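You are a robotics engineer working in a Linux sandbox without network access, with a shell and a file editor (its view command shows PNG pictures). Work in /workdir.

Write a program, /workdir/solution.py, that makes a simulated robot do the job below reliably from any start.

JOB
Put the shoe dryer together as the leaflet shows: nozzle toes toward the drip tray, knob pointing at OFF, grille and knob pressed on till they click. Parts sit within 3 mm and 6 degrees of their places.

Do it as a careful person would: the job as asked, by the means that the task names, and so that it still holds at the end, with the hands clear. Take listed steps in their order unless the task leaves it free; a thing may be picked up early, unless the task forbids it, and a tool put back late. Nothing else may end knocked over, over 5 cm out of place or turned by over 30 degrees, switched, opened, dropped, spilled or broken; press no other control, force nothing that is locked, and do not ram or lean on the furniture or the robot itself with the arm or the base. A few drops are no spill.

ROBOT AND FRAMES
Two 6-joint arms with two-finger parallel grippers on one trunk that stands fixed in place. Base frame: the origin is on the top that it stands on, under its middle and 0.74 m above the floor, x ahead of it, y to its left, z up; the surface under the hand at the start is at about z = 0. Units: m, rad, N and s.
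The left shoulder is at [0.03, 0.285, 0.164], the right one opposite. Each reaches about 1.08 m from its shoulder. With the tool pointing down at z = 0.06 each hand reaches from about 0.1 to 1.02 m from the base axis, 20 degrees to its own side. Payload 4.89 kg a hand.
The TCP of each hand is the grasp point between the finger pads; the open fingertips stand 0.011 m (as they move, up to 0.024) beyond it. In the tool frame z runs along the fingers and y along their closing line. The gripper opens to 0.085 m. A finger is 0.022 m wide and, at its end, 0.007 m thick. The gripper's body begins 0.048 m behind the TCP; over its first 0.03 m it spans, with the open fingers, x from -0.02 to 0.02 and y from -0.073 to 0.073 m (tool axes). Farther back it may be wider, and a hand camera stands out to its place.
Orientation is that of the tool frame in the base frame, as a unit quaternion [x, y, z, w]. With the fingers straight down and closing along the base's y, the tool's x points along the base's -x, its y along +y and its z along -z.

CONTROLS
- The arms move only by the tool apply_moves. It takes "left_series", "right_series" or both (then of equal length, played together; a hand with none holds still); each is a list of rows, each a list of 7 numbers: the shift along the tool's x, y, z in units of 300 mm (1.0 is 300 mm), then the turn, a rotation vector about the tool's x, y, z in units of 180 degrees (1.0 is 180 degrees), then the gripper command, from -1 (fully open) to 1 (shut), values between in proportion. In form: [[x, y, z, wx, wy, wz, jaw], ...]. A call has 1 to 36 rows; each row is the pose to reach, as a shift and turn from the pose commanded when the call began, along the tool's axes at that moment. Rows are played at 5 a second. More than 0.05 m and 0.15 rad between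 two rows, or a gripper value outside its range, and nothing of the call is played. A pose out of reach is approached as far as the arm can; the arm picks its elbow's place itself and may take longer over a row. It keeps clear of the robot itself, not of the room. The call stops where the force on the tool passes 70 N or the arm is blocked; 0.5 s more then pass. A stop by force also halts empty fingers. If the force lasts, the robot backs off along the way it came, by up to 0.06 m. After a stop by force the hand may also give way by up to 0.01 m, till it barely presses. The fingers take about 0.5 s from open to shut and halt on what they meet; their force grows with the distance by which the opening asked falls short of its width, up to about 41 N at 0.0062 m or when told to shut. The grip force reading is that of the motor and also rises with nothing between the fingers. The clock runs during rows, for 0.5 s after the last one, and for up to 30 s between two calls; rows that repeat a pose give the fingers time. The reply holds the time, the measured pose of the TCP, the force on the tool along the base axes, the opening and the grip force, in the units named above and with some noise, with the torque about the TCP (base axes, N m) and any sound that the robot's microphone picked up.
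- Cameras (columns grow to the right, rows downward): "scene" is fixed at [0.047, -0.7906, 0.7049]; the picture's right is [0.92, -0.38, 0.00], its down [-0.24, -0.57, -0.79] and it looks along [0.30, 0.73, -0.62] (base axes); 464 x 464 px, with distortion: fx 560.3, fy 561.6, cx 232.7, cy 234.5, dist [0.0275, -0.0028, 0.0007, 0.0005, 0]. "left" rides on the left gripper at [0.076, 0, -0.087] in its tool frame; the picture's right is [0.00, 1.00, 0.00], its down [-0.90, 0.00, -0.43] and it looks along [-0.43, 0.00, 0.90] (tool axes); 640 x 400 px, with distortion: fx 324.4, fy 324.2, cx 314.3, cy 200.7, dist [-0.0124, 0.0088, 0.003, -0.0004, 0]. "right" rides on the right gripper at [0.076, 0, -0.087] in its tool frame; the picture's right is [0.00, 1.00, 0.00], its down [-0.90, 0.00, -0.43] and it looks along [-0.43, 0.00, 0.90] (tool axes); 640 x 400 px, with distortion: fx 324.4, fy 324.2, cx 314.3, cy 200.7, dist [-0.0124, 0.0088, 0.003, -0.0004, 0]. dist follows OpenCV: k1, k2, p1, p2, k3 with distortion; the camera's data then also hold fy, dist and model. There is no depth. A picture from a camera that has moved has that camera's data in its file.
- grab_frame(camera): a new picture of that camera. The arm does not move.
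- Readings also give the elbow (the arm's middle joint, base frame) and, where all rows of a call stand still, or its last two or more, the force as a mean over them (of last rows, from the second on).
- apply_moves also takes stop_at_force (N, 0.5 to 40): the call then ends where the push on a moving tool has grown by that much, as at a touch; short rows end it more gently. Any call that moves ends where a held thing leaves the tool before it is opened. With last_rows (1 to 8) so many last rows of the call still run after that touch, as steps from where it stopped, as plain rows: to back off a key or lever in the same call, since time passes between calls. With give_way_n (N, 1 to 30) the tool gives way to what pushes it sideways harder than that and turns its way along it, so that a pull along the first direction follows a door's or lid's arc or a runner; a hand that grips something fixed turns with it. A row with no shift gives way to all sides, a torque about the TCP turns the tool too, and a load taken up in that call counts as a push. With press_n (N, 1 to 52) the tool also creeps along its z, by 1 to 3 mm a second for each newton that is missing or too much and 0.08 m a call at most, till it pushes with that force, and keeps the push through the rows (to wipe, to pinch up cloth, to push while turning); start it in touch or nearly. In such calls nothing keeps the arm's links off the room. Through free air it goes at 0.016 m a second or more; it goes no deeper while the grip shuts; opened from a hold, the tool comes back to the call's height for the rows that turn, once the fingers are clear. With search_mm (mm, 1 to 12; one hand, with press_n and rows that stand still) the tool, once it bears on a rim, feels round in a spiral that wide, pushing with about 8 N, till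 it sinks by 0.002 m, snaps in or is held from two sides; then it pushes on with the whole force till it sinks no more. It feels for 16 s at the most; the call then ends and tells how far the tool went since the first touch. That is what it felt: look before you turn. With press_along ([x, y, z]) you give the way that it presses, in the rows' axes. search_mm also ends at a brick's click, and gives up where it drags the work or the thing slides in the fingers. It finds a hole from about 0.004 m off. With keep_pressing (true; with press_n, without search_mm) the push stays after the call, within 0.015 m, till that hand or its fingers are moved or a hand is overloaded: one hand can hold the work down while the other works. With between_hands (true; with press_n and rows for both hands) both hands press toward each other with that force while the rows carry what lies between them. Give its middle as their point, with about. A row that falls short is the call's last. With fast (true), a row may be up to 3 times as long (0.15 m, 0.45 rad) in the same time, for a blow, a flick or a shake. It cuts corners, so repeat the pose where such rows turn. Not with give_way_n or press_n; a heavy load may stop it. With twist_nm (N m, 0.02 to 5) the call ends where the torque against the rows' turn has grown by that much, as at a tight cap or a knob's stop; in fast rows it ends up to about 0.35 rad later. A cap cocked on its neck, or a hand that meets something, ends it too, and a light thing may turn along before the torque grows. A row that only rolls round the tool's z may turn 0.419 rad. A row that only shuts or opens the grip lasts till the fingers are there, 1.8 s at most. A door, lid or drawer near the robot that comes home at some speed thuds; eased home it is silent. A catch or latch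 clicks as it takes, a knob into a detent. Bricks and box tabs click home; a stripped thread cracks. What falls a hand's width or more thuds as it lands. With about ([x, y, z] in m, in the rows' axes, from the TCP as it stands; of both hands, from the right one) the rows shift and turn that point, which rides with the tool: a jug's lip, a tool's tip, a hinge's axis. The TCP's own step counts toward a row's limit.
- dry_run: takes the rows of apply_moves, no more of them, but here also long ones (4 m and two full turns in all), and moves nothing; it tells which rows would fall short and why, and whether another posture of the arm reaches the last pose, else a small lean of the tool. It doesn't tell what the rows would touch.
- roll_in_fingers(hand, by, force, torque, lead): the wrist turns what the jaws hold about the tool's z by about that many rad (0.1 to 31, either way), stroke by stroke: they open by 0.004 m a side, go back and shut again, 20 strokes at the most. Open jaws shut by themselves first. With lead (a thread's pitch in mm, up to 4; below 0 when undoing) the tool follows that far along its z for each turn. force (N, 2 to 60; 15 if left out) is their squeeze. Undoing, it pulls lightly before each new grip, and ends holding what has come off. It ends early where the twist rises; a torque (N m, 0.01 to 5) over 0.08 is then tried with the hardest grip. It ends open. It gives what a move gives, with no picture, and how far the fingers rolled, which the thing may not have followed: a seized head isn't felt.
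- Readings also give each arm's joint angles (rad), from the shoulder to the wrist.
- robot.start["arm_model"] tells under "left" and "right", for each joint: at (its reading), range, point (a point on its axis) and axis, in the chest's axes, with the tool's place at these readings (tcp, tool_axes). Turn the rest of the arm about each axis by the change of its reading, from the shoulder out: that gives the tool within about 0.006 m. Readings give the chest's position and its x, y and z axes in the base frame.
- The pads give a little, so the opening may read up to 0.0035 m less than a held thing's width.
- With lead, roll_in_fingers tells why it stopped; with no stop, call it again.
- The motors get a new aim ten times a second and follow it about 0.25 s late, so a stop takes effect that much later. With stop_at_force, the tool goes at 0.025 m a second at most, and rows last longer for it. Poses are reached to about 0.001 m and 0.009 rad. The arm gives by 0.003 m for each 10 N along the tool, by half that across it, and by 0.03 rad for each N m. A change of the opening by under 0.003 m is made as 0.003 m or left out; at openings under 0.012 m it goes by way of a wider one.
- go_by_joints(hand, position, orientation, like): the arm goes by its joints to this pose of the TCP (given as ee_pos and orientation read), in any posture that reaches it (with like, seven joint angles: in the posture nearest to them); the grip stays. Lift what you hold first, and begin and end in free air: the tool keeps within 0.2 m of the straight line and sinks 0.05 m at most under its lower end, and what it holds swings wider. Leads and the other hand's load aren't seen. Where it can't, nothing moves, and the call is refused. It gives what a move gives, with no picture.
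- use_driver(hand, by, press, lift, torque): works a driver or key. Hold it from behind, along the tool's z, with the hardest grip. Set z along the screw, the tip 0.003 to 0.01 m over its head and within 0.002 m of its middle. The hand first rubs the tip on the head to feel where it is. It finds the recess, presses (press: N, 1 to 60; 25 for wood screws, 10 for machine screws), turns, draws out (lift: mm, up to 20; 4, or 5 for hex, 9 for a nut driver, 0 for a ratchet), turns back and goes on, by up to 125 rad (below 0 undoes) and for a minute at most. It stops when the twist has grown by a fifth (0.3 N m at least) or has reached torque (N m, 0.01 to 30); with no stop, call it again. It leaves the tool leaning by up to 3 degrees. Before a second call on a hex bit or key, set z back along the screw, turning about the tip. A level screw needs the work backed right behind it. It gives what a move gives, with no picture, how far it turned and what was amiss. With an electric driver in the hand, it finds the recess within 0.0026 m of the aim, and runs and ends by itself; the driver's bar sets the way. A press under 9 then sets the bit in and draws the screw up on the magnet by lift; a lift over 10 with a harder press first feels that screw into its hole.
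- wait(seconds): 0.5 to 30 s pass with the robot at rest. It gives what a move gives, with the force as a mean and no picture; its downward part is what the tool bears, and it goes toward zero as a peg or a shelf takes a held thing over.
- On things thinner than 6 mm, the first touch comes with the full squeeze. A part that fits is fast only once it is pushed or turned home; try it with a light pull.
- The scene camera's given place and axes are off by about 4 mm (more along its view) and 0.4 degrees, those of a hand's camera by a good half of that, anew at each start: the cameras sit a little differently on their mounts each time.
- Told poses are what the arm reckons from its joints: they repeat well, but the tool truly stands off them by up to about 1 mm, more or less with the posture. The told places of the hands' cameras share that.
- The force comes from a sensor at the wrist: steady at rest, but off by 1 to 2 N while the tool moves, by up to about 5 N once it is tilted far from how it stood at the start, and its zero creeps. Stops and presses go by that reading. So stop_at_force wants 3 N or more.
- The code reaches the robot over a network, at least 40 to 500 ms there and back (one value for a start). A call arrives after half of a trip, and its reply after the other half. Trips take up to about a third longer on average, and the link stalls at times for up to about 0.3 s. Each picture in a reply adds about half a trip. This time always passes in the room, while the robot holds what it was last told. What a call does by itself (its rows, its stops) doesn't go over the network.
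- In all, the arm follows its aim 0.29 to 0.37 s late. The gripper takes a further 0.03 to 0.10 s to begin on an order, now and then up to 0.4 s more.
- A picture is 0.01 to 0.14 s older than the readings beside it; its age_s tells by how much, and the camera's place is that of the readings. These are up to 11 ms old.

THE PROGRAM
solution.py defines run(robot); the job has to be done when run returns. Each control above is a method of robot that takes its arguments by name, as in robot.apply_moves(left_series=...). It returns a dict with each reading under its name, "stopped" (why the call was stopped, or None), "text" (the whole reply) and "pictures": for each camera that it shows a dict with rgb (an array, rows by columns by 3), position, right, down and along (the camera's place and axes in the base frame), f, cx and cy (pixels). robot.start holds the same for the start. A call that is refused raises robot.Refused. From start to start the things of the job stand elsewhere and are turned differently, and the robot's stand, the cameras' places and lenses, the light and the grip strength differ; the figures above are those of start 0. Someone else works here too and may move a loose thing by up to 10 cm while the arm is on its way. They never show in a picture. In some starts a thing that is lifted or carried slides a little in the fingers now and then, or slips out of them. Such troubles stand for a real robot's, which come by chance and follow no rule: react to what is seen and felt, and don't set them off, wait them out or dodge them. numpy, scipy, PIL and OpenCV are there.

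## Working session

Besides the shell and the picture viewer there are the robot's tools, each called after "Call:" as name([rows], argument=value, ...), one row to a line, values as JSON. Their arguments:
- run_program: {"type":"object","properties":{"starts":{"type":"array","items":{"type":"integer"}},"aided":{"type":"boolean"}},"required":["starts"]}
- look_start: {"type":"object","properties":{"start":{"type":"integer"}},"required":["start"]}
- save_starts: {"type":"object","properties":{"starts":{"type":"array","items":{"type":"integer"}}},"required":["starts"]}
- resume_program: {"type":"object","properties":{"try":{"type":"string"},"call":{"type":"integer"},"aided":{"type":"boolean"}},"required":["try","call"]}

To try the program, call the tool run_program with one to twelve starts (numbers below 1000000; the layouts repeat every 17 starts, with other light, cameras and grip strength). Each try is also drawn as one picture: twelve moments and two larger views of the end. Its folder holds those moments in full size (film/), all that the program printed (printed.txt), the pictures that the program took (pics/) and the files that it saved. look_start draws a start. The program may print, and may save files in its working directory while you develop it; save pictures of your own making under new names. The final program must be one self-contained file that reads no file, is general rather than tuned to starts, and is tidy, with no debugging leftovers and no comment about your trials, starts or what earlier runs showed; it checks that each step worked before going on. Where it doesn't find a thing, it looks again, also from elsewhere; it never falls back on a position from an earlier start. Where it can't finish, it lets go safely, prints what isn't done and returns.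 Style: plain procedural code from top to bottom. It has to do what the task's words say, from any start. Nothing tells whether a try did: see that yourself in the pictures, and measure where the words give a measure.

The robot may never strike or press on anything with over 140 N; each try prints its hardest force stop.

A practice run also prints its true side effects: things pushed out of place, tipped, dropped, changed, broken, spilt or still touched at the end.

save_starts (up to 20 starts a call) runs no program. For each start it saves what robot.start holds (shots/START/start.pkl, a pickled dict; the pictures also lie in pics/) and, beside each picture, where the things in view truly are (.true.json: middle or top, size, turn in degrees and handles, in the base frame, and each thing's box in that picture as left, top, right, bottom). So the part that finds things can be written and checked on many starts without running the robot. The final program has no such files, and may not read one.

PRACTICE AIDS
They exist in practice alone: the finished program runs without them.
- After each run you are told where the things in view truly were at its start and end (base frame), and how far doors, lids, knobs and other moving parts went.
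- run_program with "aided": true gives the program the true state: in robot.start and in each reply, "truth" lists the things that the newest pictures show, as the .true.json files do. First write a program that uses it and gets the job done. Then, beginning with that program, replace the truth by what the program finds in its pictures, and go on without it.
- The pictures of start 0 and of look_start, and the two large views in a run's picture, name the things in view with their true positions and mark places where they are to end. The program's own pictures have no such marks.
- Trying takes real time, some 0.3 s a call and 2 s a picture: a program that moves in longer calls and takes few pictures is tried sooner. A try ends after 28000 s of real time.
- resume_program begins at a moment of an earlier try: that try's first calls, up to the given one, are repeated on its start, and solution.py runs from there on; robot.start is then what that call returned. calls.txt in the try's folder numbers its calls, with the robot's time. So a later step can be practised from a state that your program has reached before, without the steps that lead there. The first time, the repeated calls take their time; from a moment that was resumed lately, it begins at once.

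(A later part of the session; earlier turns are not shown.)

View /workdir/runs/014_start6/film.png

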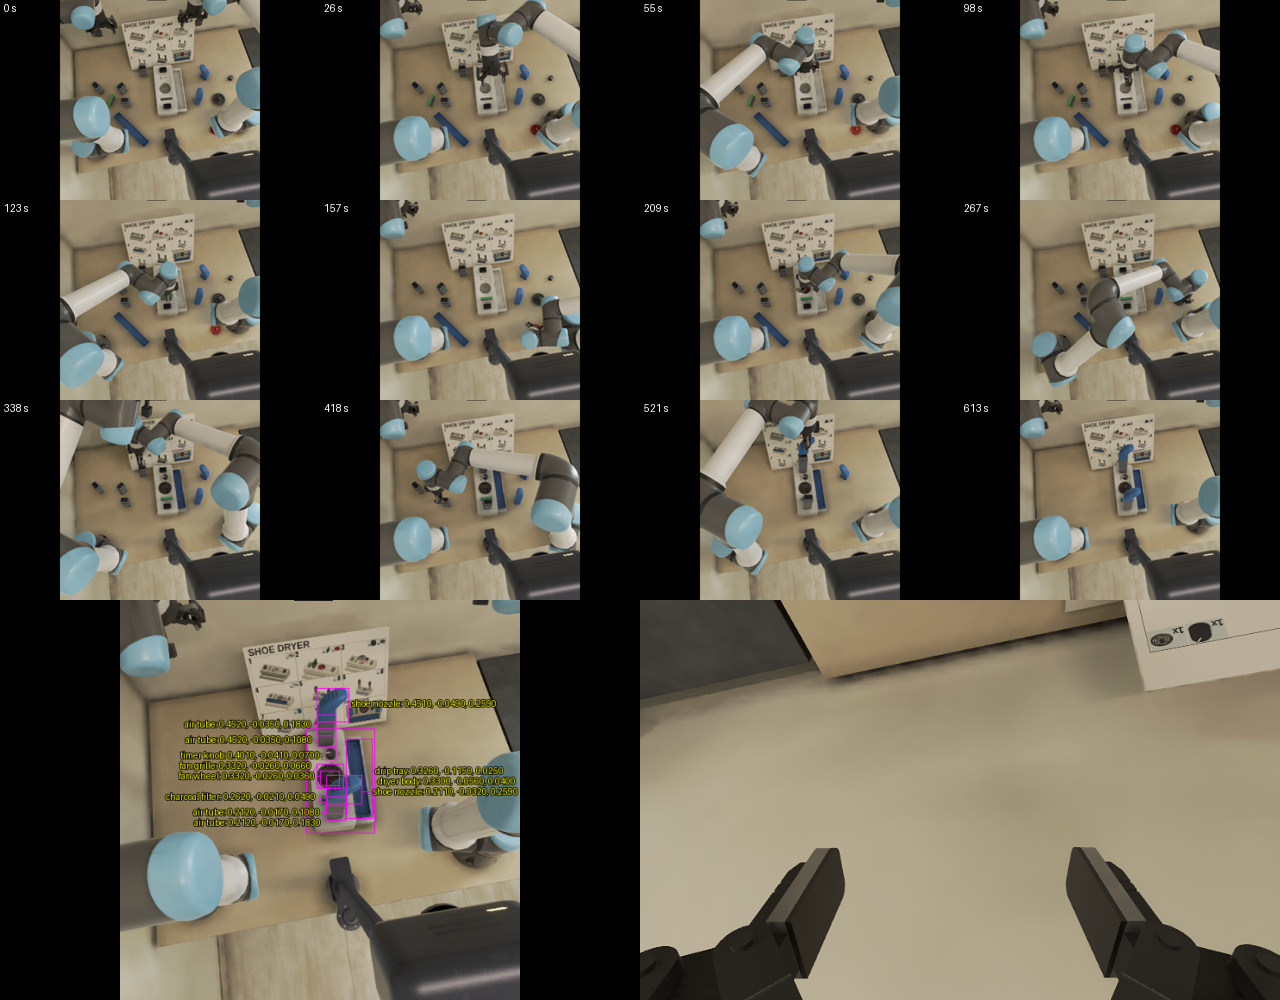

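```bash
cd /workdir && ls dev runs && wc -l dev/p*.py && cat dev/x_dev.py && cat dev/build.sh && cat dev/p7_job.py
```

```text
dev:
build.sh
cache.pkl
dsheet.py
ed.py
geo.py
kin0.py
layouts.pkl
lg.sh
m_body.py
m_body2.py
m_cal.py
m_fing.py
m_parts.py
m_tray.py
mk_cache.py
p1_arm.py
p2_fit.py
p3_things.py
p4_find.py
p5_plan.py
p6_look.py
p7_job.py
run_find.sh
sheet.py
t1.py
t2.py
t_find.py
t_held.py
t_held2.py
t_plan.py
t_plan2.py
vlib.py
x_base.py
x_collect.py
x_dev.py
x_insert.py
x_insert2.py
x_small.py
xlib.py

runs:
002_start1
003_start0
004_start5
005_start5
006_start5
007_start0
007_start13
007_start9
008_start1
008_start10
008_start11
008_start12
008_start16
008_start2
008_start3
008_start4
008_start5
008_start6
008_start7
008_start8
009_start5
010_start5
011_start22
012_start5
013_start0
013_start11
013_start12
013_start5
013_start6
013_start8
014_start11
014_start5
014_start6
014_start8
  369 dev/p1_arm.py
  263 dev/p2_fit.py
   80 dev/p3_things.py
  225 dev/p4_find.py
  289 dev/p5_plan.py
  197 dev/p6_look.py
  451 dev/p7_job.py
 1874 total


# ================================================================ dev wrapper
import pickle, time, traceback, sys, copy, builtins
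_LOG = open("log.txt", "w")
_REC = []
_KIND = {'dryer body': 'body', 'fan wheel': 'wheel', 'charcoal filter': 'filter', 'drip tray': 'tray', 'air tube': 'tube',
         'shoe nozzle': 'nozzle', 'fan grille': 'grille', 'timer knob': 'knob', 'dryer leaflet': 'leaflet'}
_N = [0]
def _log(*a):
    _LOG.write(f"[{_N[0]:3d} {state['reading'].get('time_s', 0):6.1f}] " + " ".join(map(str, a)) + "\n"); _LOG.flush()
def print(*a):
    _log("PRINT", *a); builtins.print(f"[{state['reading'].get('time_s', 0):.0f}]", *a)
def _p(P):
    return f"{np.round(P[:3, 3] * 1000, 1).tolist()} yaw {heading(P):.1f} tilt {np.degrees(np.arccos(np.clip(abs(P[2, 2]), 0, 1))):.1f}"
def _d(A, B):
    d = difference(A, B); return f"{np.round(d[:3] * 1000, 2).tolist()} {np.round(np.degrees(d[3:]), 2).tolist()}"
class _Robot:
    def __init__(s, r): s.r = r; s.start = r.start; s.Refused = r.Refused
    def apply_moves(s, **k):
        _N[0] += 1
        h = 'left' if 'left_series' in k else 'right'
        try: o = s.r.apply_moves(**k)
        except Exception as e: _log('   REFUSED', e, k); raise
        who = [f.name for f in traceback.extract_stack()[-7:-1] if f.name not in ('play', 'w', 'run', '<module>', 'assemble')]
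        state['reading'] = o
        _log('    ', h[0], '/'.join(who[-3:]), len(k[h + '_series']), {a: b for a, b in k.items() if 'series' not in a and a != 'press_along'} or '',
             np.round(np.array(o[h + '_ee_pos']) * 1000, 1).tolist(), 'F', o.get(h + '_mean force', o[h + '_ft_force']), 'T', o[h + '_ft_torque'], 'w', o[h + '_grip_width'],
             ('STOP ' + o['stopped'][:90]) if o['stopped'] else '', ('HEARD ' + str(o['heard'])) if o.get('heard') else '')
        if 'search_mm' in k: _log('      ', o['text'][:600].replace('\n', ' '))
        return o
    def grab_frame(s, camera):
        _N[0] += 1
        o = s.r.grab_frame(camera=camera)
        who = [f.name for f in traceback.extract_stack()[-7:-1] if f.name not in ('take_view', 'w', 'run', '<module>', 'assemble')]
        c = dict(o['pictures'][camera]); rgb = c.pop('rgb')
        c.update(png=cv2.imencode('.png', np.asarray(rgb)[..., ::-1])[1].tobytes(), hand=camera, tag='/'.join(who[-3:]), call=_N[0], truth=o.get('truth'),
                 reading={k: v for k, v in state['reading'].items() if k not in ('pictures', 'truth', 'arm_model')},
                 state=copy.deepcopy({k: v for k, v in state.items() if k not in ('robot', 'reading')}))
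        _REC.append(c); _log('     view', len(_REC) - 1, camera, c['tag'], 'age', c.get('age_s'))
        _TRUTH[:] = o.get('truth') or []
        return o
    def __getattr__(s, n): return getattr(s.r, n)
_TRUTH = []
def _truth(kind, P):
    c = carry(P, MODELS[kind]['middle'])
    ts = [t for t in _TRUTH if _KIND.get(t['name']) == kind]
    if not ts: return ''
    t = min(ts, key=lambda t: np.linalg.norm(t['centre'] - c))
    Q = shift(*t['centre'][:2], t['foot_top_z'][0]) @ turn('z', t['yaw']) @ shift(y={'body': .03, 'nozzle': .014}.get(kind, 0))
    return f"TRUE {np.round(Q[:3, 3] * 1000, 0).tolist()} yaw {t['yaw']} tilt {t['tilt']}"
def _wrap(name, before=None, after=None):
    f = globals()[name]
    def w(*a, **k):
        t0 = time.process_time(); b = before(*a, **k) if before else None
        try: o = f(*a, **k)
        except Trouble as e:
            _log(' !', name, e); raise
        if after: after(o, b, time.process_time() - t0, *a, **k)
        return o
    globals()[name] = w
def _things(*a, **k):
    for t in state['things']: _log('   thing', t['kind'], _p(t['pose']), 'worth %.2f' % t['worth'], 'seat', t.get('seat'))
    _log('   walls', state['far wall'], state['left wall'], state['right edge'])
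_LASTFIT = [None]
_wrap('fit_model', after=lambda o, *a, **k: _LASTFIT.__setitem__(0, o))
_wrap('explore', after=_things); _wrap('find_lost', after=_things)
_wrap('calibrate', after=lambda o, b, t, h, *a: _log('  calibrate', h, _d(state['mount'][h], state['told mount'][h]), 'body', _p(o[0]), 'agree %.2f' % o[1], 'cpu %.1f' % t))
_wrap('fill_seat', before=lambda n: _log('SEAT', n, SEATS[n][0]))
_wrap('take', before=lambda p, pl: _log(' take', p['kind'], _p(p['pose']), pl['hand'], 'tilt', pl['tilt'], 'width', pl['width'], 'open %.3f' % pl['opening'], 'score %.4f' % pl['score'], 'goal', _p(pl['goal'])))
_wrap('note_grip', before=lambda h: state['held'][h]['in hand'], after=lambda o, b, t, h: _log('  grip', _d(state['held'][h]['in hand'], b), 'sup %.2f seen %.2f' % (_LASTFIT[0]['support'], _LASTFIT[0]['seen']), _p(held_pose(h)), _truth(state['held'][h]['kind'], held_pose(h))))
_wrap('measure_held', before=lambda h, v: state['held'][h]['in hand'], after=lambda o, b, t, h, v: _log('  held', _d(state['held'][h]['in hand'], b) if (state['held'][h]['in hand'] != b).any() else 'same', _p(held_pose(h)), _truth(state['held'][h]['kind'], held_pose(h))))
_wrap('measure_body', before=lambda v: state['body']['pose'], after=lambda o, b, t, v: _log('  body', _d(state['body']['pose'], b), 'sup %.2f seen %.2f' % (_LASTFIT[0]['support'], _LASTFIT[0]['seen']), _p(state['body']['pose']), _truth('body', state['body']['pose'])))
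_wrap('fit_seated', after=lambda o, b, t, v, p: _log('  seated', p['kind'], _p(inverse(state['body']['pose']) @ o['pose']), 'sup %.2f seen %.2f' % (o['support'], o['seen']), _p(o['pose']), _truth(p['kind'], p['pose'])))
_wrap('misfit', after=lambda o, b, t, v, p: _log('  misfit', p['kind'], o, _p(inverse(state['body']['pose']) @ p['pose']), _truth(p['kind'], p['pose'])))
_wrap('lose', before=lambda t: _log('  LOSE', t['kind'], _p(t['pose']), 'sup %.2f seen %.2f' % (_LASTFIT[0]['support'], _LASTFIT[0]['seen']), _LASTFIT[0].get('worth')))
_wrap('go', after=lambda o, b, t, h, T, *a, **k: None if o and t < 3 else _log('  go', h, o, _p(T), 'cpu %.1f' % t))
_wrap('plan_help', after=lambda o, b, t, *a: _log('  plan_help', bool(o), 'cpu %.1f' % t))
_wrap('recover', before=lambda: _log('RECOVER')); _wrap('inspect', before=lambda: _log('INSPECT')); _wrap('leave', before=lambda: _log('LEAVE'))
_PECKS = {}
_wrap('press', before=lambda h, f, r, *a, **k: _PECKS.__setitem__(state['held'][h]['kind'], _PECKS.get(state['held'][h]['kind'], 0) + (f == 6) + 100 * (f == 10)))
_run = run
def run(robot):
    t0 = time.time()
    try: _run(_Robot(robot))
    except BaseException:
        print(traceback.format_exc()[-1500:])
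    finally:
        pickle.dump(_REC, open('rec.pkl', 'wb'))
        if 'body' in state: _things()
        builtins.print('pecks', _PECKS, 'views', len(_REC), 'calls', _N[0], 'real %.0f cpu %.0f' % (time.time() - t0, time.process_time()))
#!/bin/bash
# build.sh [dev]
cd /workdir
cat dev/p[1-7]_*.py > solution.py
if [ "$1" != "" ]; then cat dev/x_dev.py >> solution.py; fi
for f in "${@:2}"; do cat $f >> solution.py; done
python3 -c "import ast;ast.parse(open('/workdir/solution.py').read())" && wc -l solution.py

# ---------------------------------------------------------------- handling parts

# The seats in the leaflet's order: the kind of part, its place in the body's frame, how far above
# that place it enters, and the number of the seat whose part carries it.
SEATS = [("filter", (-0.07, 0, 0.022), 0.038, None), ("wheel", (0, 0, 0.022), 0.038, None),
         ("knob", (0.07, -0.01, 0.06), 0.011, None), ("grille", (0, 0, 0.054), 0.007, None),
         ("tray", (0, -0.09, 0.014), 0.011, None),
         ("tube", (0.12, 0, 0.06), 0.02, None), ("tube", (-0.12, 0, 0.06), 0.02, None),
         ("tube", (0.12, 0, 0.135), 0.02, 5), ("tube", (-0.12, 0, 0.135), 0.02, 6),
         ("nozzle", (0.12, 0, 0.21), 0.02, 7), ("nozzle", (-0.12, 0, 0.21), 0.02, 8)]
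CLICKING = ("knob", "grille")


def part_in(number):
    return next((thing for thing in state["things"] if thing.get("seat") == number), None)


def seat_pose(number):
    """Where the part of this seat belongs: in the body, or on the tube that carries it."""
    _, place, _, carrier = SEATS[number]
    pose = state["body"]["pose"] @ shift(*place)
    if carrier is not None and part_in(carrier):
        pose[:2, 3] = carry(part_in(carrier)["pose"], [0, 0, 0.075])[:2]
    return pose


def nearest_alike(kind, seat, pose):
    """The seat, turned into that one of its equal poses which lies nearest to the given pose."""
    angle = heading(inverse(seat) @ pose)
    period = 360 if kind == "knob" else KINDS[kind][1]
    return seat @ turn("z", period * round(angle / period) if period else angle)


def foot(kind, pose):
    """The corners of a part's underside."""
    _, _, half_x, half_y, *_ = BULK[kind][0]
    return carry(pose, ring(half_x, half_y, 0) if KINDS[kind][1] else circle(half_x, 0, facets=4))


def held_pose(hand):
    return tool_now(hand) @ state["held"][hand]["in hand"]


def check_hold(hand):
    """Raises Trouble, with the part noted as lost, if it is no longer between the fingers."""
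    part = state["held"].get(hand)
    if part and not max(part["width"] - 0.006, 0.0012) < opening_now(hand) < part["width"] + 0.008:
        part["pose"] = held_pose(hand)
        del state["held"][hand]
        lose(part)
        raise Trouble(f"the {part['kind']} is not in the fingers")


def note_grip(hand):
    """Measures where the part sits in the fingers while it still stands, and keeps that view to compare with."""
    part = state["held"][hand]
    view = dict(take_view(hand), tool=np.eye(4), load=[])
    fit = fit_model([view], MODELS[part["kind"]], part["in hand"], (0.0001, 0.0001, 1e-6, 0.0005, 1e-6, 0.001))
    if fit["seen"] > 0.25 and fit["support"] < 0.3:
        set_jaws(hand, min(part["width"] + 0.012, FULL_OPEN))
< truncated lines 271-335 >
...ped)]).T
    weights = np.minimum(np.linalg.norm(stir, axis=1) / 1.5, 1) ** 2 * (first["sharp"][rows, best] > 0.5)
    offsets = np.arange(-45, 45.1, 0.25)
    shown = np.array([(np.minimum(sharp / 0.5, 1)[:, None] * np.exp(-((places[:, None] - offsets) / 0.85) ** 2)).max(0)
                      for places, sharp in zip(now["offsets"], now["sharp"])])

    def agreement(pose):
        moved = ((project(first_view, carry(pose, first["local"]))[0] - first["pixels"]) * first["normal"]).sum(1)
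        return shown[rows, np.searchsorted(offsets[:-1], moved + first["offsets"][rows, best] - 0.125)] @ weights / weights.sum()

    slips = [(slide, swing, shift(z=slide) @ pad @ turn("y", swing) @ inverse(pad) @ gripped)
             for slide in np.arange(-0.003, 0.015, 0.00025) for swing in np.arange(-12, 12.1, 0.5)]
    score, swing, pose = max(((agreement(pose) - 0.012 * abs(swing) + 30 * min(slide, 0), swing, pose)
                              for slide, swing, pose in slips), key=lambda slip: slip[0])
    if agreement(part["in hand"]) < 0.65 * score:
        part["in hand"] = pose
        if abs(swing) > (6 if part["kind"] == "tray" else 3.5):
            raise Trouble(f"the {part['kind']} has swung in the fingers")
    if score < 0.3:
        raise Trouble(f"the {part['kind']} can't be made out in the fingers")
    view["load"] = [{"kind": part["kind"], "pose": view["tool"] @ part["in hand"]}]


def measure_body(views):
    """Finds the body afresh in close views."""
    body = state["body"]
    fit = fit_model(views, MODELS["body"], body["pose"], (0.0002, 0.0002, 1e-6, 1e-6, 1e-6, 0.0005), things_but(body), (8, 5, 3))
    if fit["support"] < 0.7:
        fit = fit_model(views, MODELS["body"], body["pose"], STANDING, things_but(body), (16, 10, 5, 3))
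    if fit["support"] < 0.55:
        lose(body)
        raise Trouble("the dryer body is not where it was")
    move_body(fit["pose"])


def fit_seated(views, part):
    """Fits a part where it belongs in its seat, but for the play that it has there."""
    seat = nearest_alike(part["kind"], state["body"]["pose"] @ shift(*SEATS[part["seat"]][1]), part["pose"])
    return fit_model(views, MODELS[part["kind"]], seat, (0.0001, 0.0001, 1e-6, 1e-6, 1e-6, 0.002), things_but(part), (7, 4, 3))


def sight(hand, number):
    """Looks at the held part, the body and the tube that carries the seat; gives the seat's pose."""
    kind, _, _, carrier = SEATS[number]
    view = take_view(hand)
    measure_held(hand, view)
    measure_body([view])
    if carrier is not None:
        fit = fit_seated([view], part_in(carrier))
        if fit["seen"] > 0.25 and fit["support"] < 0.3:
            state["doubt"] = True
            raise Trouble(f"the tube under the {kind} can't be made out")
        part_in(carrier)["pose"] = fit["pose"]
    return nearest_alike(kind, seat_pose(number), held_pose(hand))


def hold_at(hand, goal):
    """Brings the held part straight to a pose."""
    part = state["held"][hand]
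    stopped = glide(hand, goal @ inverse(part["in hand"]), 0.012)
    check_hold(hand)
    if stopped:
        raise Trouble(f"the {part['kind']} met something: {stopped}")


def wrench_now(hand):
    reading = state["reading"]
    return np.r_[reading.get(hand + "_mean force", reading[hand + "_ft_force"]), reading[hand + "_ft_torque"]]


def press(hand, force, rows, aside=(0, 0), **options):
    """Presses the held part straight down, shifting it aside by so much; tells whether it clicked."""
    tool = tool_now(hand)
    play(hand, [shift(*aside) @ tool] * rows, press_n=force, press_along=[float(x) for x in -tool[2, :3]], **options)
    check_hold(hand)
    return any(sound in str(state["reading"].get("heard")) for sound in ("snap", "click"))


def feel_in(hand, seat, entry):
    """Lowers the held part into its seat, yielding to the side that the rim pushes it to; tells whether it is home."""
    kind = state["held"][hand]["kind"]
    hanging, load, slack = wrench_now(hand), np.zeros(6), 0.0035 if kind in CLICKING else 0.0025

    def heights():
        return foot(kind, held_pose(hand))[:, 2] - seat[2, 3]

    for last_resort in [False] * 5 + [True, False]:
        aside = 0.0008 * unit(load[:2]) * (np.linalg.norm(load[:2]) > 1.0)
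        if kind == "tray" and np.ptp(heights()) > 0.006:
            aside = 0.0012 * seat[:2, 0] * np.sign(seat[:3, 0] @ (held_pose(hand)[:3, 2] - UP))
        searching = last_resort and heights().min() > entry - 0.005
        if load[2] < 2:
            glide(hand, shift(z=-heights().mean() - 0.002) @ tool_now(hand), 0.002, stop_at_force=3.5)
        elif not aside.any() and not searching:
            continue
        clicked = press(hand, 10, 4, search_mm=4) if searching else press(hand, 6, 4, aside)
        load = wrench_now(hand) - hanging
        if kind == "tray":
            measure_held(hand, take_view(hand))
        if clicked or heights().mean() < slack and np.ptp(heights()) < 0.006:
            return clicked or kind not in CLICKING or press(hand, 26, 10) or press(hand, 36, 8)
    return False


def insert(hand, number):
    """Lines the held part up over its seat by sight, and brings it home by feel."""
    kind, _, entry, _ = SEATS[number]
    seat = sight(hand, number)
    for _ in range(3):
        hold_at(hand, shift(z=entry + 0.014) @ seat)
        seat = sight(hand, number)
        for above in (0.008, 0.003):
            hold_at(hand, shift(z=entry + above) @ seat)
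        if feel_in(hand, seat, entry):
            return
        glide(hand, shift(z=seat[2, 3] + entry + 0.025 - held_pose(hand)[2, 3]) @ tool_now(hand), 0.003, stop_at_force=10)
        check_hold(hand)
        seat = sight(hand, number)
    raise Trouble(f"the {kind} does not go in")


def set_down(hand, goal):
    """Sets the held part down on the table, at about this pose."""
    part = state["held"][hand]
    if not go(hand, shift(z=RISE) @ goal @ inverse(part["in hand"]), RISE):
        raise Trouble(f"no way to set the {part['kind']} down")
    tool = goal @ inverse(part["in hand"])
    glide(hand, shift(z=RISE - 0.015) @ tool)
    if not glide(hand, shift(z=0.012) @ tool, 0.005, stop_at_force=5):
        glide(hand, shift(z=-0.006) @ tool, 0.0015, stop_at_force=3)
    check_hold(hand)
    let_go(hand)
    part["pose"] = shift(*(part["pose"] - goal)[:2, 3]) @ goal


def put_away(hand):
    """Sets the held part down wherever there is room, as near upright as the grip allows."""
    part = state["held"][hand]
    part["pose"] = held_pose(hand)
    grip = {"hand": hand, "tool": inverse(part["in hand"]), "width": part["width"], "score": 0}
    for up in KINDS[part["kind"]][2]:
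        plan = plan_setting_down(part, [dict(grip, rest=rest) for rest in new_rests(part, grip, [up])], lambda pose: True)
        if plan:
            return set_down(hand, plan["goal"])
    raise Trouble(f"no room to set the {part['kind']} down")


def is_seen_home(views, part):
    """Whether the views show the part in its seat; the wheel is known by its colour down in the well."""
    if part["kind"] != "wheel":
        fit = fit_seated(views, part)
        return fit["seen"] > 0.25 and fit["support"] > 0.5
    seat = seat_pose(part["seat"])
    steep = [view for view in views if unit(camera_pose(view)[:3, 3] - seat[:3, 3])[2] > 0.9]
    colours, count = colours_at(steep, carry(seat, circle(0.016, 0.01)))
    return colours[:, COLOURS.index("red")] @ count > 0.4 * max(count.sum(), 8)


def misfit(views, part):
    """Looks whether a part is in its seat, part way in or on its rim; tells what is wrong, or None."""
    kind, place, entry, _ = SEATS[part["seat"]]
    seat = nearest_alike(kind, state["body"]["pose"] @ shift(*place), part["pose"])
    lifts = [shift(z=height) for height in np.linspace(0, entry, int(entry / 0.006) + 2)]
    if kind == "tray":
        lifts += [shift(z=entry / 2) @ turn("y", pitch) for pitch in (2.4, -2.4)]
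    fits = [fit_thing(views, kind, seat @ lift, things_but(part), (7, 4, 3), (0.0003, 0.0003, 0.0002, 0.002, 0.002, 0.01)) for lift in lifts]
    fit = max(fits, key=lambda one: one["support"] + 0.08 * (one is fits[0]))
    if fit["seen"] < 0.15:
        return None
    if fit["support"] < 0.45:
        lose(part)
        return f"the {kind} is not in its place"
    error = difference(fit["pose"], seat)
    high = (foot(kind, fit["pose"])[:, 2] - seat[2, 3]).max()
    if np.linalg.norm(error[:2]) > 0.003 or high > 0.003 or np.linalg.norm(error[3:]) > 0.09:
        part.update(pose=fit["pose"], seat=None)
        return f"the {kind} does not sit right"
    return None


def find_in_seat(views):
    """Looks whether a missing part has fallen into the seat that is next in turn, or onto it."""
    number = next((number for number in range(len(SEATS)) if not part_in(number)), None)
    if number is None or SEATS[number][0] not in missing():
        return
    kind = SEATS[number][0]
    part = {"kind": kind, "pose": seat_pose(number), "seat": number, "worth": 1}
    if kind == "wheel":
        there = is_seen_home(views, part)
    else:
        misfit(views, part)
        there = fit_thing(views, kind, part["pose"], things_but(), (4, 3), (0.0003,) * 3 + (0.002,) * 3)["worth"] > 0.6
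    if there:
        state["things"].append(dict(part, seat=None) if kind in CLICKING else part)


def fill_seat(number):
    """Fits a part into the seat, or moves a part so that one can be fitted."""
    kind, _, entry, _ = SEATS[number]
    seat = seat_pose(number)
    parts = [thing for thing in things_but() if thing["kind"] == kind and thing.get("seat") is None]
    parts = [part for part in parts if np.linalg.norm(part["pose"][:2, 3] - seat[:2, 3]) < 0.02] or parts
    plans = [(plan_fitting(part, seat), part) for part in parts]
    plan, part = max((pair for pair in plans if pair[0]), key=lambda pair: pair[0]["score"], default=(None, None))
    if not plan:
        part, plan = next(filter(None, (plan_help(part, seat) for part in parts)), (None, None))
        if not plan:
            raise Trouble(f"no {kind} is within reach")
        take(part, plan)
        return set_down(plan["hand"], plan["goal"])
    take(part, plan)
    hand = plan["hand"]
    height = max(entry + 0.04, RISE - seat[2, 3])
    if not go(hand, shift(z=height) @ seat_pose(number) @ inverse(seat) @ plan["goal"] @ inverse(part["in hand"]), height):
        raise Trouble(f"no way to the seat of the {kind}")
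    insert(hand, number)
    let_go(hand)
    part.update(seat=number, pose=nearest_alike(kind, seat_pose(number), part["pose"]))
    views = [take_view(hand)]
    measure_body(views)
    if not is_seen_home(views, part):
        state["doubt"] = True
        if kind == "wheel":
            lose(part)
        raise Trouble(f"the {kind} is not seen in its seat")


def inspect():
    """Looks the dryer over from several sides; raises Trouble if a part is not as it should be."""
    body = state["body"]
    for hand in HANDS:
        set_jaws(hand, FULL_OPEN)
    top = max(middle(thing)[2] for thing in state["things"] if thing is body or thing.get("seat") is not None)
    ways = [((heading(body["pose"]) + angle + 180) % 360 - 180, 35) for angle in (90, 140, 40, -90, -140, -40, 180, 0)]
    views = look_around(HANDS, body["pose"][:3, 3] + top / 2 * UP, 0.3 + top / 3, ways, 3)
    measure_body(views)
    state["doubt"] = False
    faults = [misfit(views, part_in(number)) for number, seat in enumerate(SEATS) if part_in(number) and seat[0] != "wheel"]
    if any(faults):
        raise Trouble("; ".join(filter(None, faults)))


def find_lost(hands):
    """Looks for whatever is missing: first about where it was last, then all over the table."""
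    views = []
    spots = [np.r_[spot[:2], 0.03] for spot in state["lost"][-2:]]
    rounds = [lambda spot=spot: look_around(hands, spot, 0.38, ((0, 0), (90, 20), (-90, 20), (180, 20), (0, 25)), 3) for spot in spots]
    for more, least in [(more, 0.65) for more in rounds] + [(lambda: survey(SURVEYS[0]), 0.6), (lambda: survey(SURVEYS[1]), 0.52)]:
        if missing():
            views += more()
            recheck(views)
            find_large(views, least)
            find_in_seat(views)
            find_parts(views, least)


def recover():
    """Gets the hands free and clear after trouble, finds what has been lost and settles doubts about the dryer."""
    for hand in HANDS:
        try:
            check_hold(hand)
        except Trouble as trouble:
            print(trouble)
        if hand not in state["held"] and state["jaw"][hand] > 0.99:
            set_jaws(hand, opening_now(hand) + 0.012)
        rise_clear(hand)
    if missing():
        hands = sorted(HANDS, key=lambda hand: (hand in state["held"], hand in state["parked"]))
        for hand in HANDS:
            if hand not in state["held"]:
                set_jaws(hand, FULL_OPEN)
        find_lost(hands)
    state["lost"] = []
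    for hand in list(state["held"]):
        put_away(hand)
    if state["doubt"]:
        inspect()


def assemble():
    """Fills the seats in their order, then looks the whole over; goes back to whatever is not right."""
    troubles, unsettled = np.zeros(len(SEATS) + 1), False
    while troubles.max() < 6:
        number = next((number for number in range(len(SEATS)) if not part_in(number)), len(SEATS))
        try:
            if unsettled:
                unsettled = False
                recover()
            elif number < len(SEATS):
                troubles[number] += 0.25
                fill_seat(number)
            else:
                return inspect()
        except (Trouble, state["robot"].Refused) as trouble:
            print(trouble)
            troubles[number] += 1
            unsettled = True


def leave():
    """Lets go of whatever is held, without dropping it, and takes both hands out of the way."""
    for hand in list(state["held"]):
        try:
            put_away(hand)
        except Trouble:
            if hand in state["held"]:
                glide(hand, shift(z=-tool_now(hand)[2, 3]) @ tool_now(hand), 0.004, stop_at_force=4)
                let_go(hand)
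    for hand in sorted(HANDS, key=lambda hand: hand in state["parked"]):
        rise_clear(hand)
        park(hand)


def run(robot):
    state.clear()
    state.update({"robot": robot, "reading": robot.start, "jaw": {hand: -1.0 for hand in HANDS}, "mount": {}, "told mount": {},
                  "calibrated": set(), "table tint": {}, "things": [], "held": {}, "lost": [], "doubt": False, "parked": set(),
                  "unknown": [block(shift(0.7, 0.02), 0.27, 0.36, 0, 0.275)]})
    for stage in (explore, assemble, leave):
        try:
            if stage is not assemble or "body" in state:
                stage()
        except (Trouble, robot.Refused) as trouble:
            print(trouble)
    undone = [seat[0] for number, seat in enumerate(SEATS) if not part_in(number)]
    print("Not done: " + ", ".join(undone) if undone else "The shoe dryer is put together.")
```

```bash
cd /workdir && sed -n 50,122p dev/p7_job.py; cat dev/lg.sh; bash dev/lg.sh 014_start11 180 200 | cut -c1-260
```

```text
        del state["held"][hand]
        lose(part)
        raise Trouble(f"the {part['kind']} is not in the fingers")


def note_grip(hand):
    """Measures where the part sits in the fingers while it still stands, and keeps that view to compare with."""
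    part = state["held"][hand]
    view = dict(take_view(hand), tool=np.eye(4), load=[])
    fit = fit_model([view], MODELS[part["kind"]], part["in hand"], (0.0001, 0.0001, 1e-6, 0.0005, 1e-6, 0.001))
    if fit["seen"] > 0.25 and fit["support"] < 0.3:
        set_jaws(hand, min(part["width"] + 0.012, FULL_OPEN))
        check_hold(hand)
    part["in hand"] = aim_pointer([view], fit["pose"], ()) if part["kind"] == "knob" and is_upright(part["pose"]) else fit["pose"]
    part["as gripped"] = part["in hand"], view


def take(part, plan):
    """Goes over the part, looks at it once more, grips it and lifts it."""
    hand, kind = plan["hand"], part["kind"]
    set_jaws(hand, plan["opening"])
    if not go(hand, shift(z=RISE) @ part["pose"] @ plan["tool"], RISE):
        raise Trouble(f"no way to the {kind}")
    view = take_view(hand)
    recheck([view], part)
    on_table = part["pose"][2, 3] < 0.008 or not is_upright(part["pose"])
    fit = fit_thing([view], kind, part["pose"], things_but(part), spread=None if on_table else (0.002, 0.002, 0.0002, 0.005, 0.005, 0.03))
    if fit["seen"] > 0.3 and fit["support"] < 0.5:
        lose(part)
        raise Trouble(f"the {kind} is not where it was")
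    if fit["seen"] > 0.3:
        moved = np.linalg.norm(foot(kind, fit["pose"]) - foot(kind, part["pose"]), axis=1).max()
        part["pose"] = fit["pose"]
        if moved > 0.007:
            raise Trouble(f"the {kind} has moved")
    if state["lost"]:
        raise Trouble("something has been moved")
    tool = part["pose"] @ plan["tool"]
    glide(hand, shift(z=RISE - 0.015) @ tool)
    if glide(hand, shift(z=0.004) @ tool, 0.005, stop_at_force=6) or glide(hand, tool, 0.002, stop_at_force=6):
        lose(part)
        raise Trouble(f"the fingers met something on their way down to the {kind}")
    set_jaws(hand, 0)
    hold = inverse(tool_now(hand)) @ part["pose"]
    part.update({"in hand": shift(y=(inverse(plan["tool"])[1, 3] - hold[1, 3])) @ hold, "width": plan["width"], "seat": None})
    state["held"][hand] = part
    check_hold(hand)
    note_grip(hand)
    start = tool_now(hand)
    stopped = glide(hand, shift(z=0.04 if not on_table else 0.012) @ start, 0.004, stop_at_force=12)
    check_hold(hand)
    if stopped:
        raise Trouble(f"the {kind} does not come up")
    glide(hand, shift(z=RISE) @ start, 0.025)
    check_hold(hand)


def let_go(hand):
    """Opens the fingers a little and lifts the hand clear."""
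    part = state["held"][hand]
    part["pose"] = held_pose(hand)
    del state["held"][hand]
    set_jaws(hand, min(part["width"] + 0.012, FULL_OPEN))
    start = tool_now(hand)
    play(hand, [shift(z=height) @ start for height in (0.003, 0.008, 0.015, 0.025, 0.04, 0.065, 0.095, RISE, RISE)])


def measure_held(hand, view):
    """Finds whether the part has slid or swung between the pads, by comparing its edges with those at the grip."""
    part = state["held"][hand]
    gripped, first_view = part["as gripped"]
    first, now = (edge_profiles(dict(first_view, image=one["image"]), MODELS[part["kind"]], gripped, (), span)
                  for one, span in ((first_view, 3), (view, 45)))
#!/bin/bash
# lg.sh RUN FROM TO [exclude-regex]
awk -v a=$2 -v b=$3 '{n=substr($0,2,4); gsub(/[^0-9 ]/,"",n); split(n,p," "); if (p[1]+0>=a && p[1]+0<=b) print}' /workdir/runs/$1/log.txt | grep -v "${4:-hold_at\|view }" | sed 's/fill_seat\///; s/stopped in row//; s/the force on the tool changed by as.*//; s/(\(left\|right\) hand)://; s/stop_at_force/saf/; s/  */ /g; s/, /,/g' | cut -c1-${W:-170}
[180 372.7] held same [262.5,3.5,85.1] yaw 89.5 tilt 0.3 TRUE [263.0,3.0,85.0] yaw 90.0 tilt 0
[180 372.7] body [0.08,0.21,-0.0] [0.0,-0.0,-0.01] sup 0.93 seen 0.52 [251.6,-66.1,0.0] yaw 89.8 tilt 0.0 TRUE [252.0,-67.0,0.0] yaw 90.0 tilt 0
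[183 377.3] r insert/feel_in/glide 9 {'saf': 3.5} [261.9,3.9,93.9] F [0.3,-0.7,0.2] T [0.06,0.07,-0.02] w 0.0317 STOP 7 
[184 378.8] r insert/feel_in/press 4 {'press_n': 6} [261.5,4.2,89.6] F [-0.86,-1.16,3.22] T [0.02,-0.06,-0.01] w 0.0317 
[185 381.5] r insert/feel_in/press 10 {'press_n': 26} [261.5,4.0,88.3] F [-5.74,-7.47,24.13] T [-0.22,0.12,0.01] w 0.0317 HEARD snap
[186 383.3] r let_go/set_jaws 2 [261.4,3.7,88.2] F [-0.46,-1.27,1.55] T [-0.03,-0.05,0.0] w 0.0432 
[187 385.8] r let_go 9 [261.4,3.5,200.5] F [0.2,-0.1,-0.2] T [0.0,0.02,-0.02] w 0.0436 
[188 385.8] body [-0.06,0.21,-0.0] [0.0,0.0,-0.01] sup 0.97 seen 0.82 [251.6,-65.9,-0.0] yaw 89.8 tilt 0.0 TRUE [252.0,-66.0,0.0] yaw 90.0 tilt 0
[188 385.8] seated knob [69.9,-10.0,60.0] yaw 0.0 tilt 0.0 sup 1.00 seen 1.00 [261.8,3.9,60.0] yaw 89.8 tilt 0.0 TRUE [262.0,4.0,60.0] yaw 90.0 tilt 0
[188 385.8] SEAT 3 grille
[188 385.8] take grille [179.3,-355.0,0.0] yaw 5.6 tilt 0.0 left tilt 0 width 0.018 open 0.042 score 0.0321 goal [251.6,-65.9,54.0] yaw 59.8 tilt 0.0
[189 387.4] l take/set_jaws 2 [592.8,284.9,440.3] F [0.65,1.98,-1.48] T [-0.24,0.01,-0.11] w 0.0421 
[190 390.9] r take/go/follow 14 [260.5,140.4,651.6] F [1.2,-2.7,1.0] T [0.17,0.15,0.23] w 0.0436 
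[191 396.4] l take/go/follow 24 [180.1,-355.5,159.1] F [0.2,1.1,-0.2] T [-0.16,0.03,-0.01] w 0.0421 
[193 397.7] l take/glide 2 [178.8,-354.7,143.9] F [-0.5,0.1,-0.1] T [0.0,-0.06,0.01] w 0.0421 
[194 401.2] l take/glide 21 {'saf': 6} [178.9,-355.0,83.7] F [0.5,0.4,0.3] T [-0.04,0.07,0.0] w 0.0421 
[195 402.4] l take/glide 23 {'saf': 6} [178.9,-354.9,83.7] F [0.4,0.2,0.0] T [-0.03,0.06,-0.01] w 0.0421 
[196 403.7] l take/set_jaws 2 [179.0,-354.9,83.7] F [0.54,0.46,0.02] T [-0.03,0.05,0.0] w 0.0 
[196 403.7] LOSE grille [179.0,-354.8,0.0] yaw 4.5 tilt 0.0 sup 0.92 seen 1.00 0.9209621993127147
[196 403.7] ! take the grille is not in the fingers
[196 403.7] ! fill_seat the grille is not in the fingers
[196 403.7] PRINT the grille is not in the fingers
[196 403.7] RECOVER
[197 405.0] l recover/set_jaws 2 [179.0,-354.9,83.6] F [0.55,0.47,0.03] T [-0.06,0.08,-0.01] w 0.0119 
[198 408.1] l recover/rise_clear/glide 7 {'saf': 12} [179.1,-354.5,144.1] F [-0.1,0.9,-0.4] T [-0.12,-0.01,-0.02] w 0.0119 
[199 409.6] l recover/set_jaws 2 [179.1,-354.5,144.2] F [-0.09,0.93,-0.5] T [-0.14,0.01,-0.02] w 0.0853 
[200 411.4] r recover/set_jaws 2 [260.6,140.3,651.5] F [1.12,-2.23,1.22] T [0.1,0.17,0.21] w 0.0853 
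```

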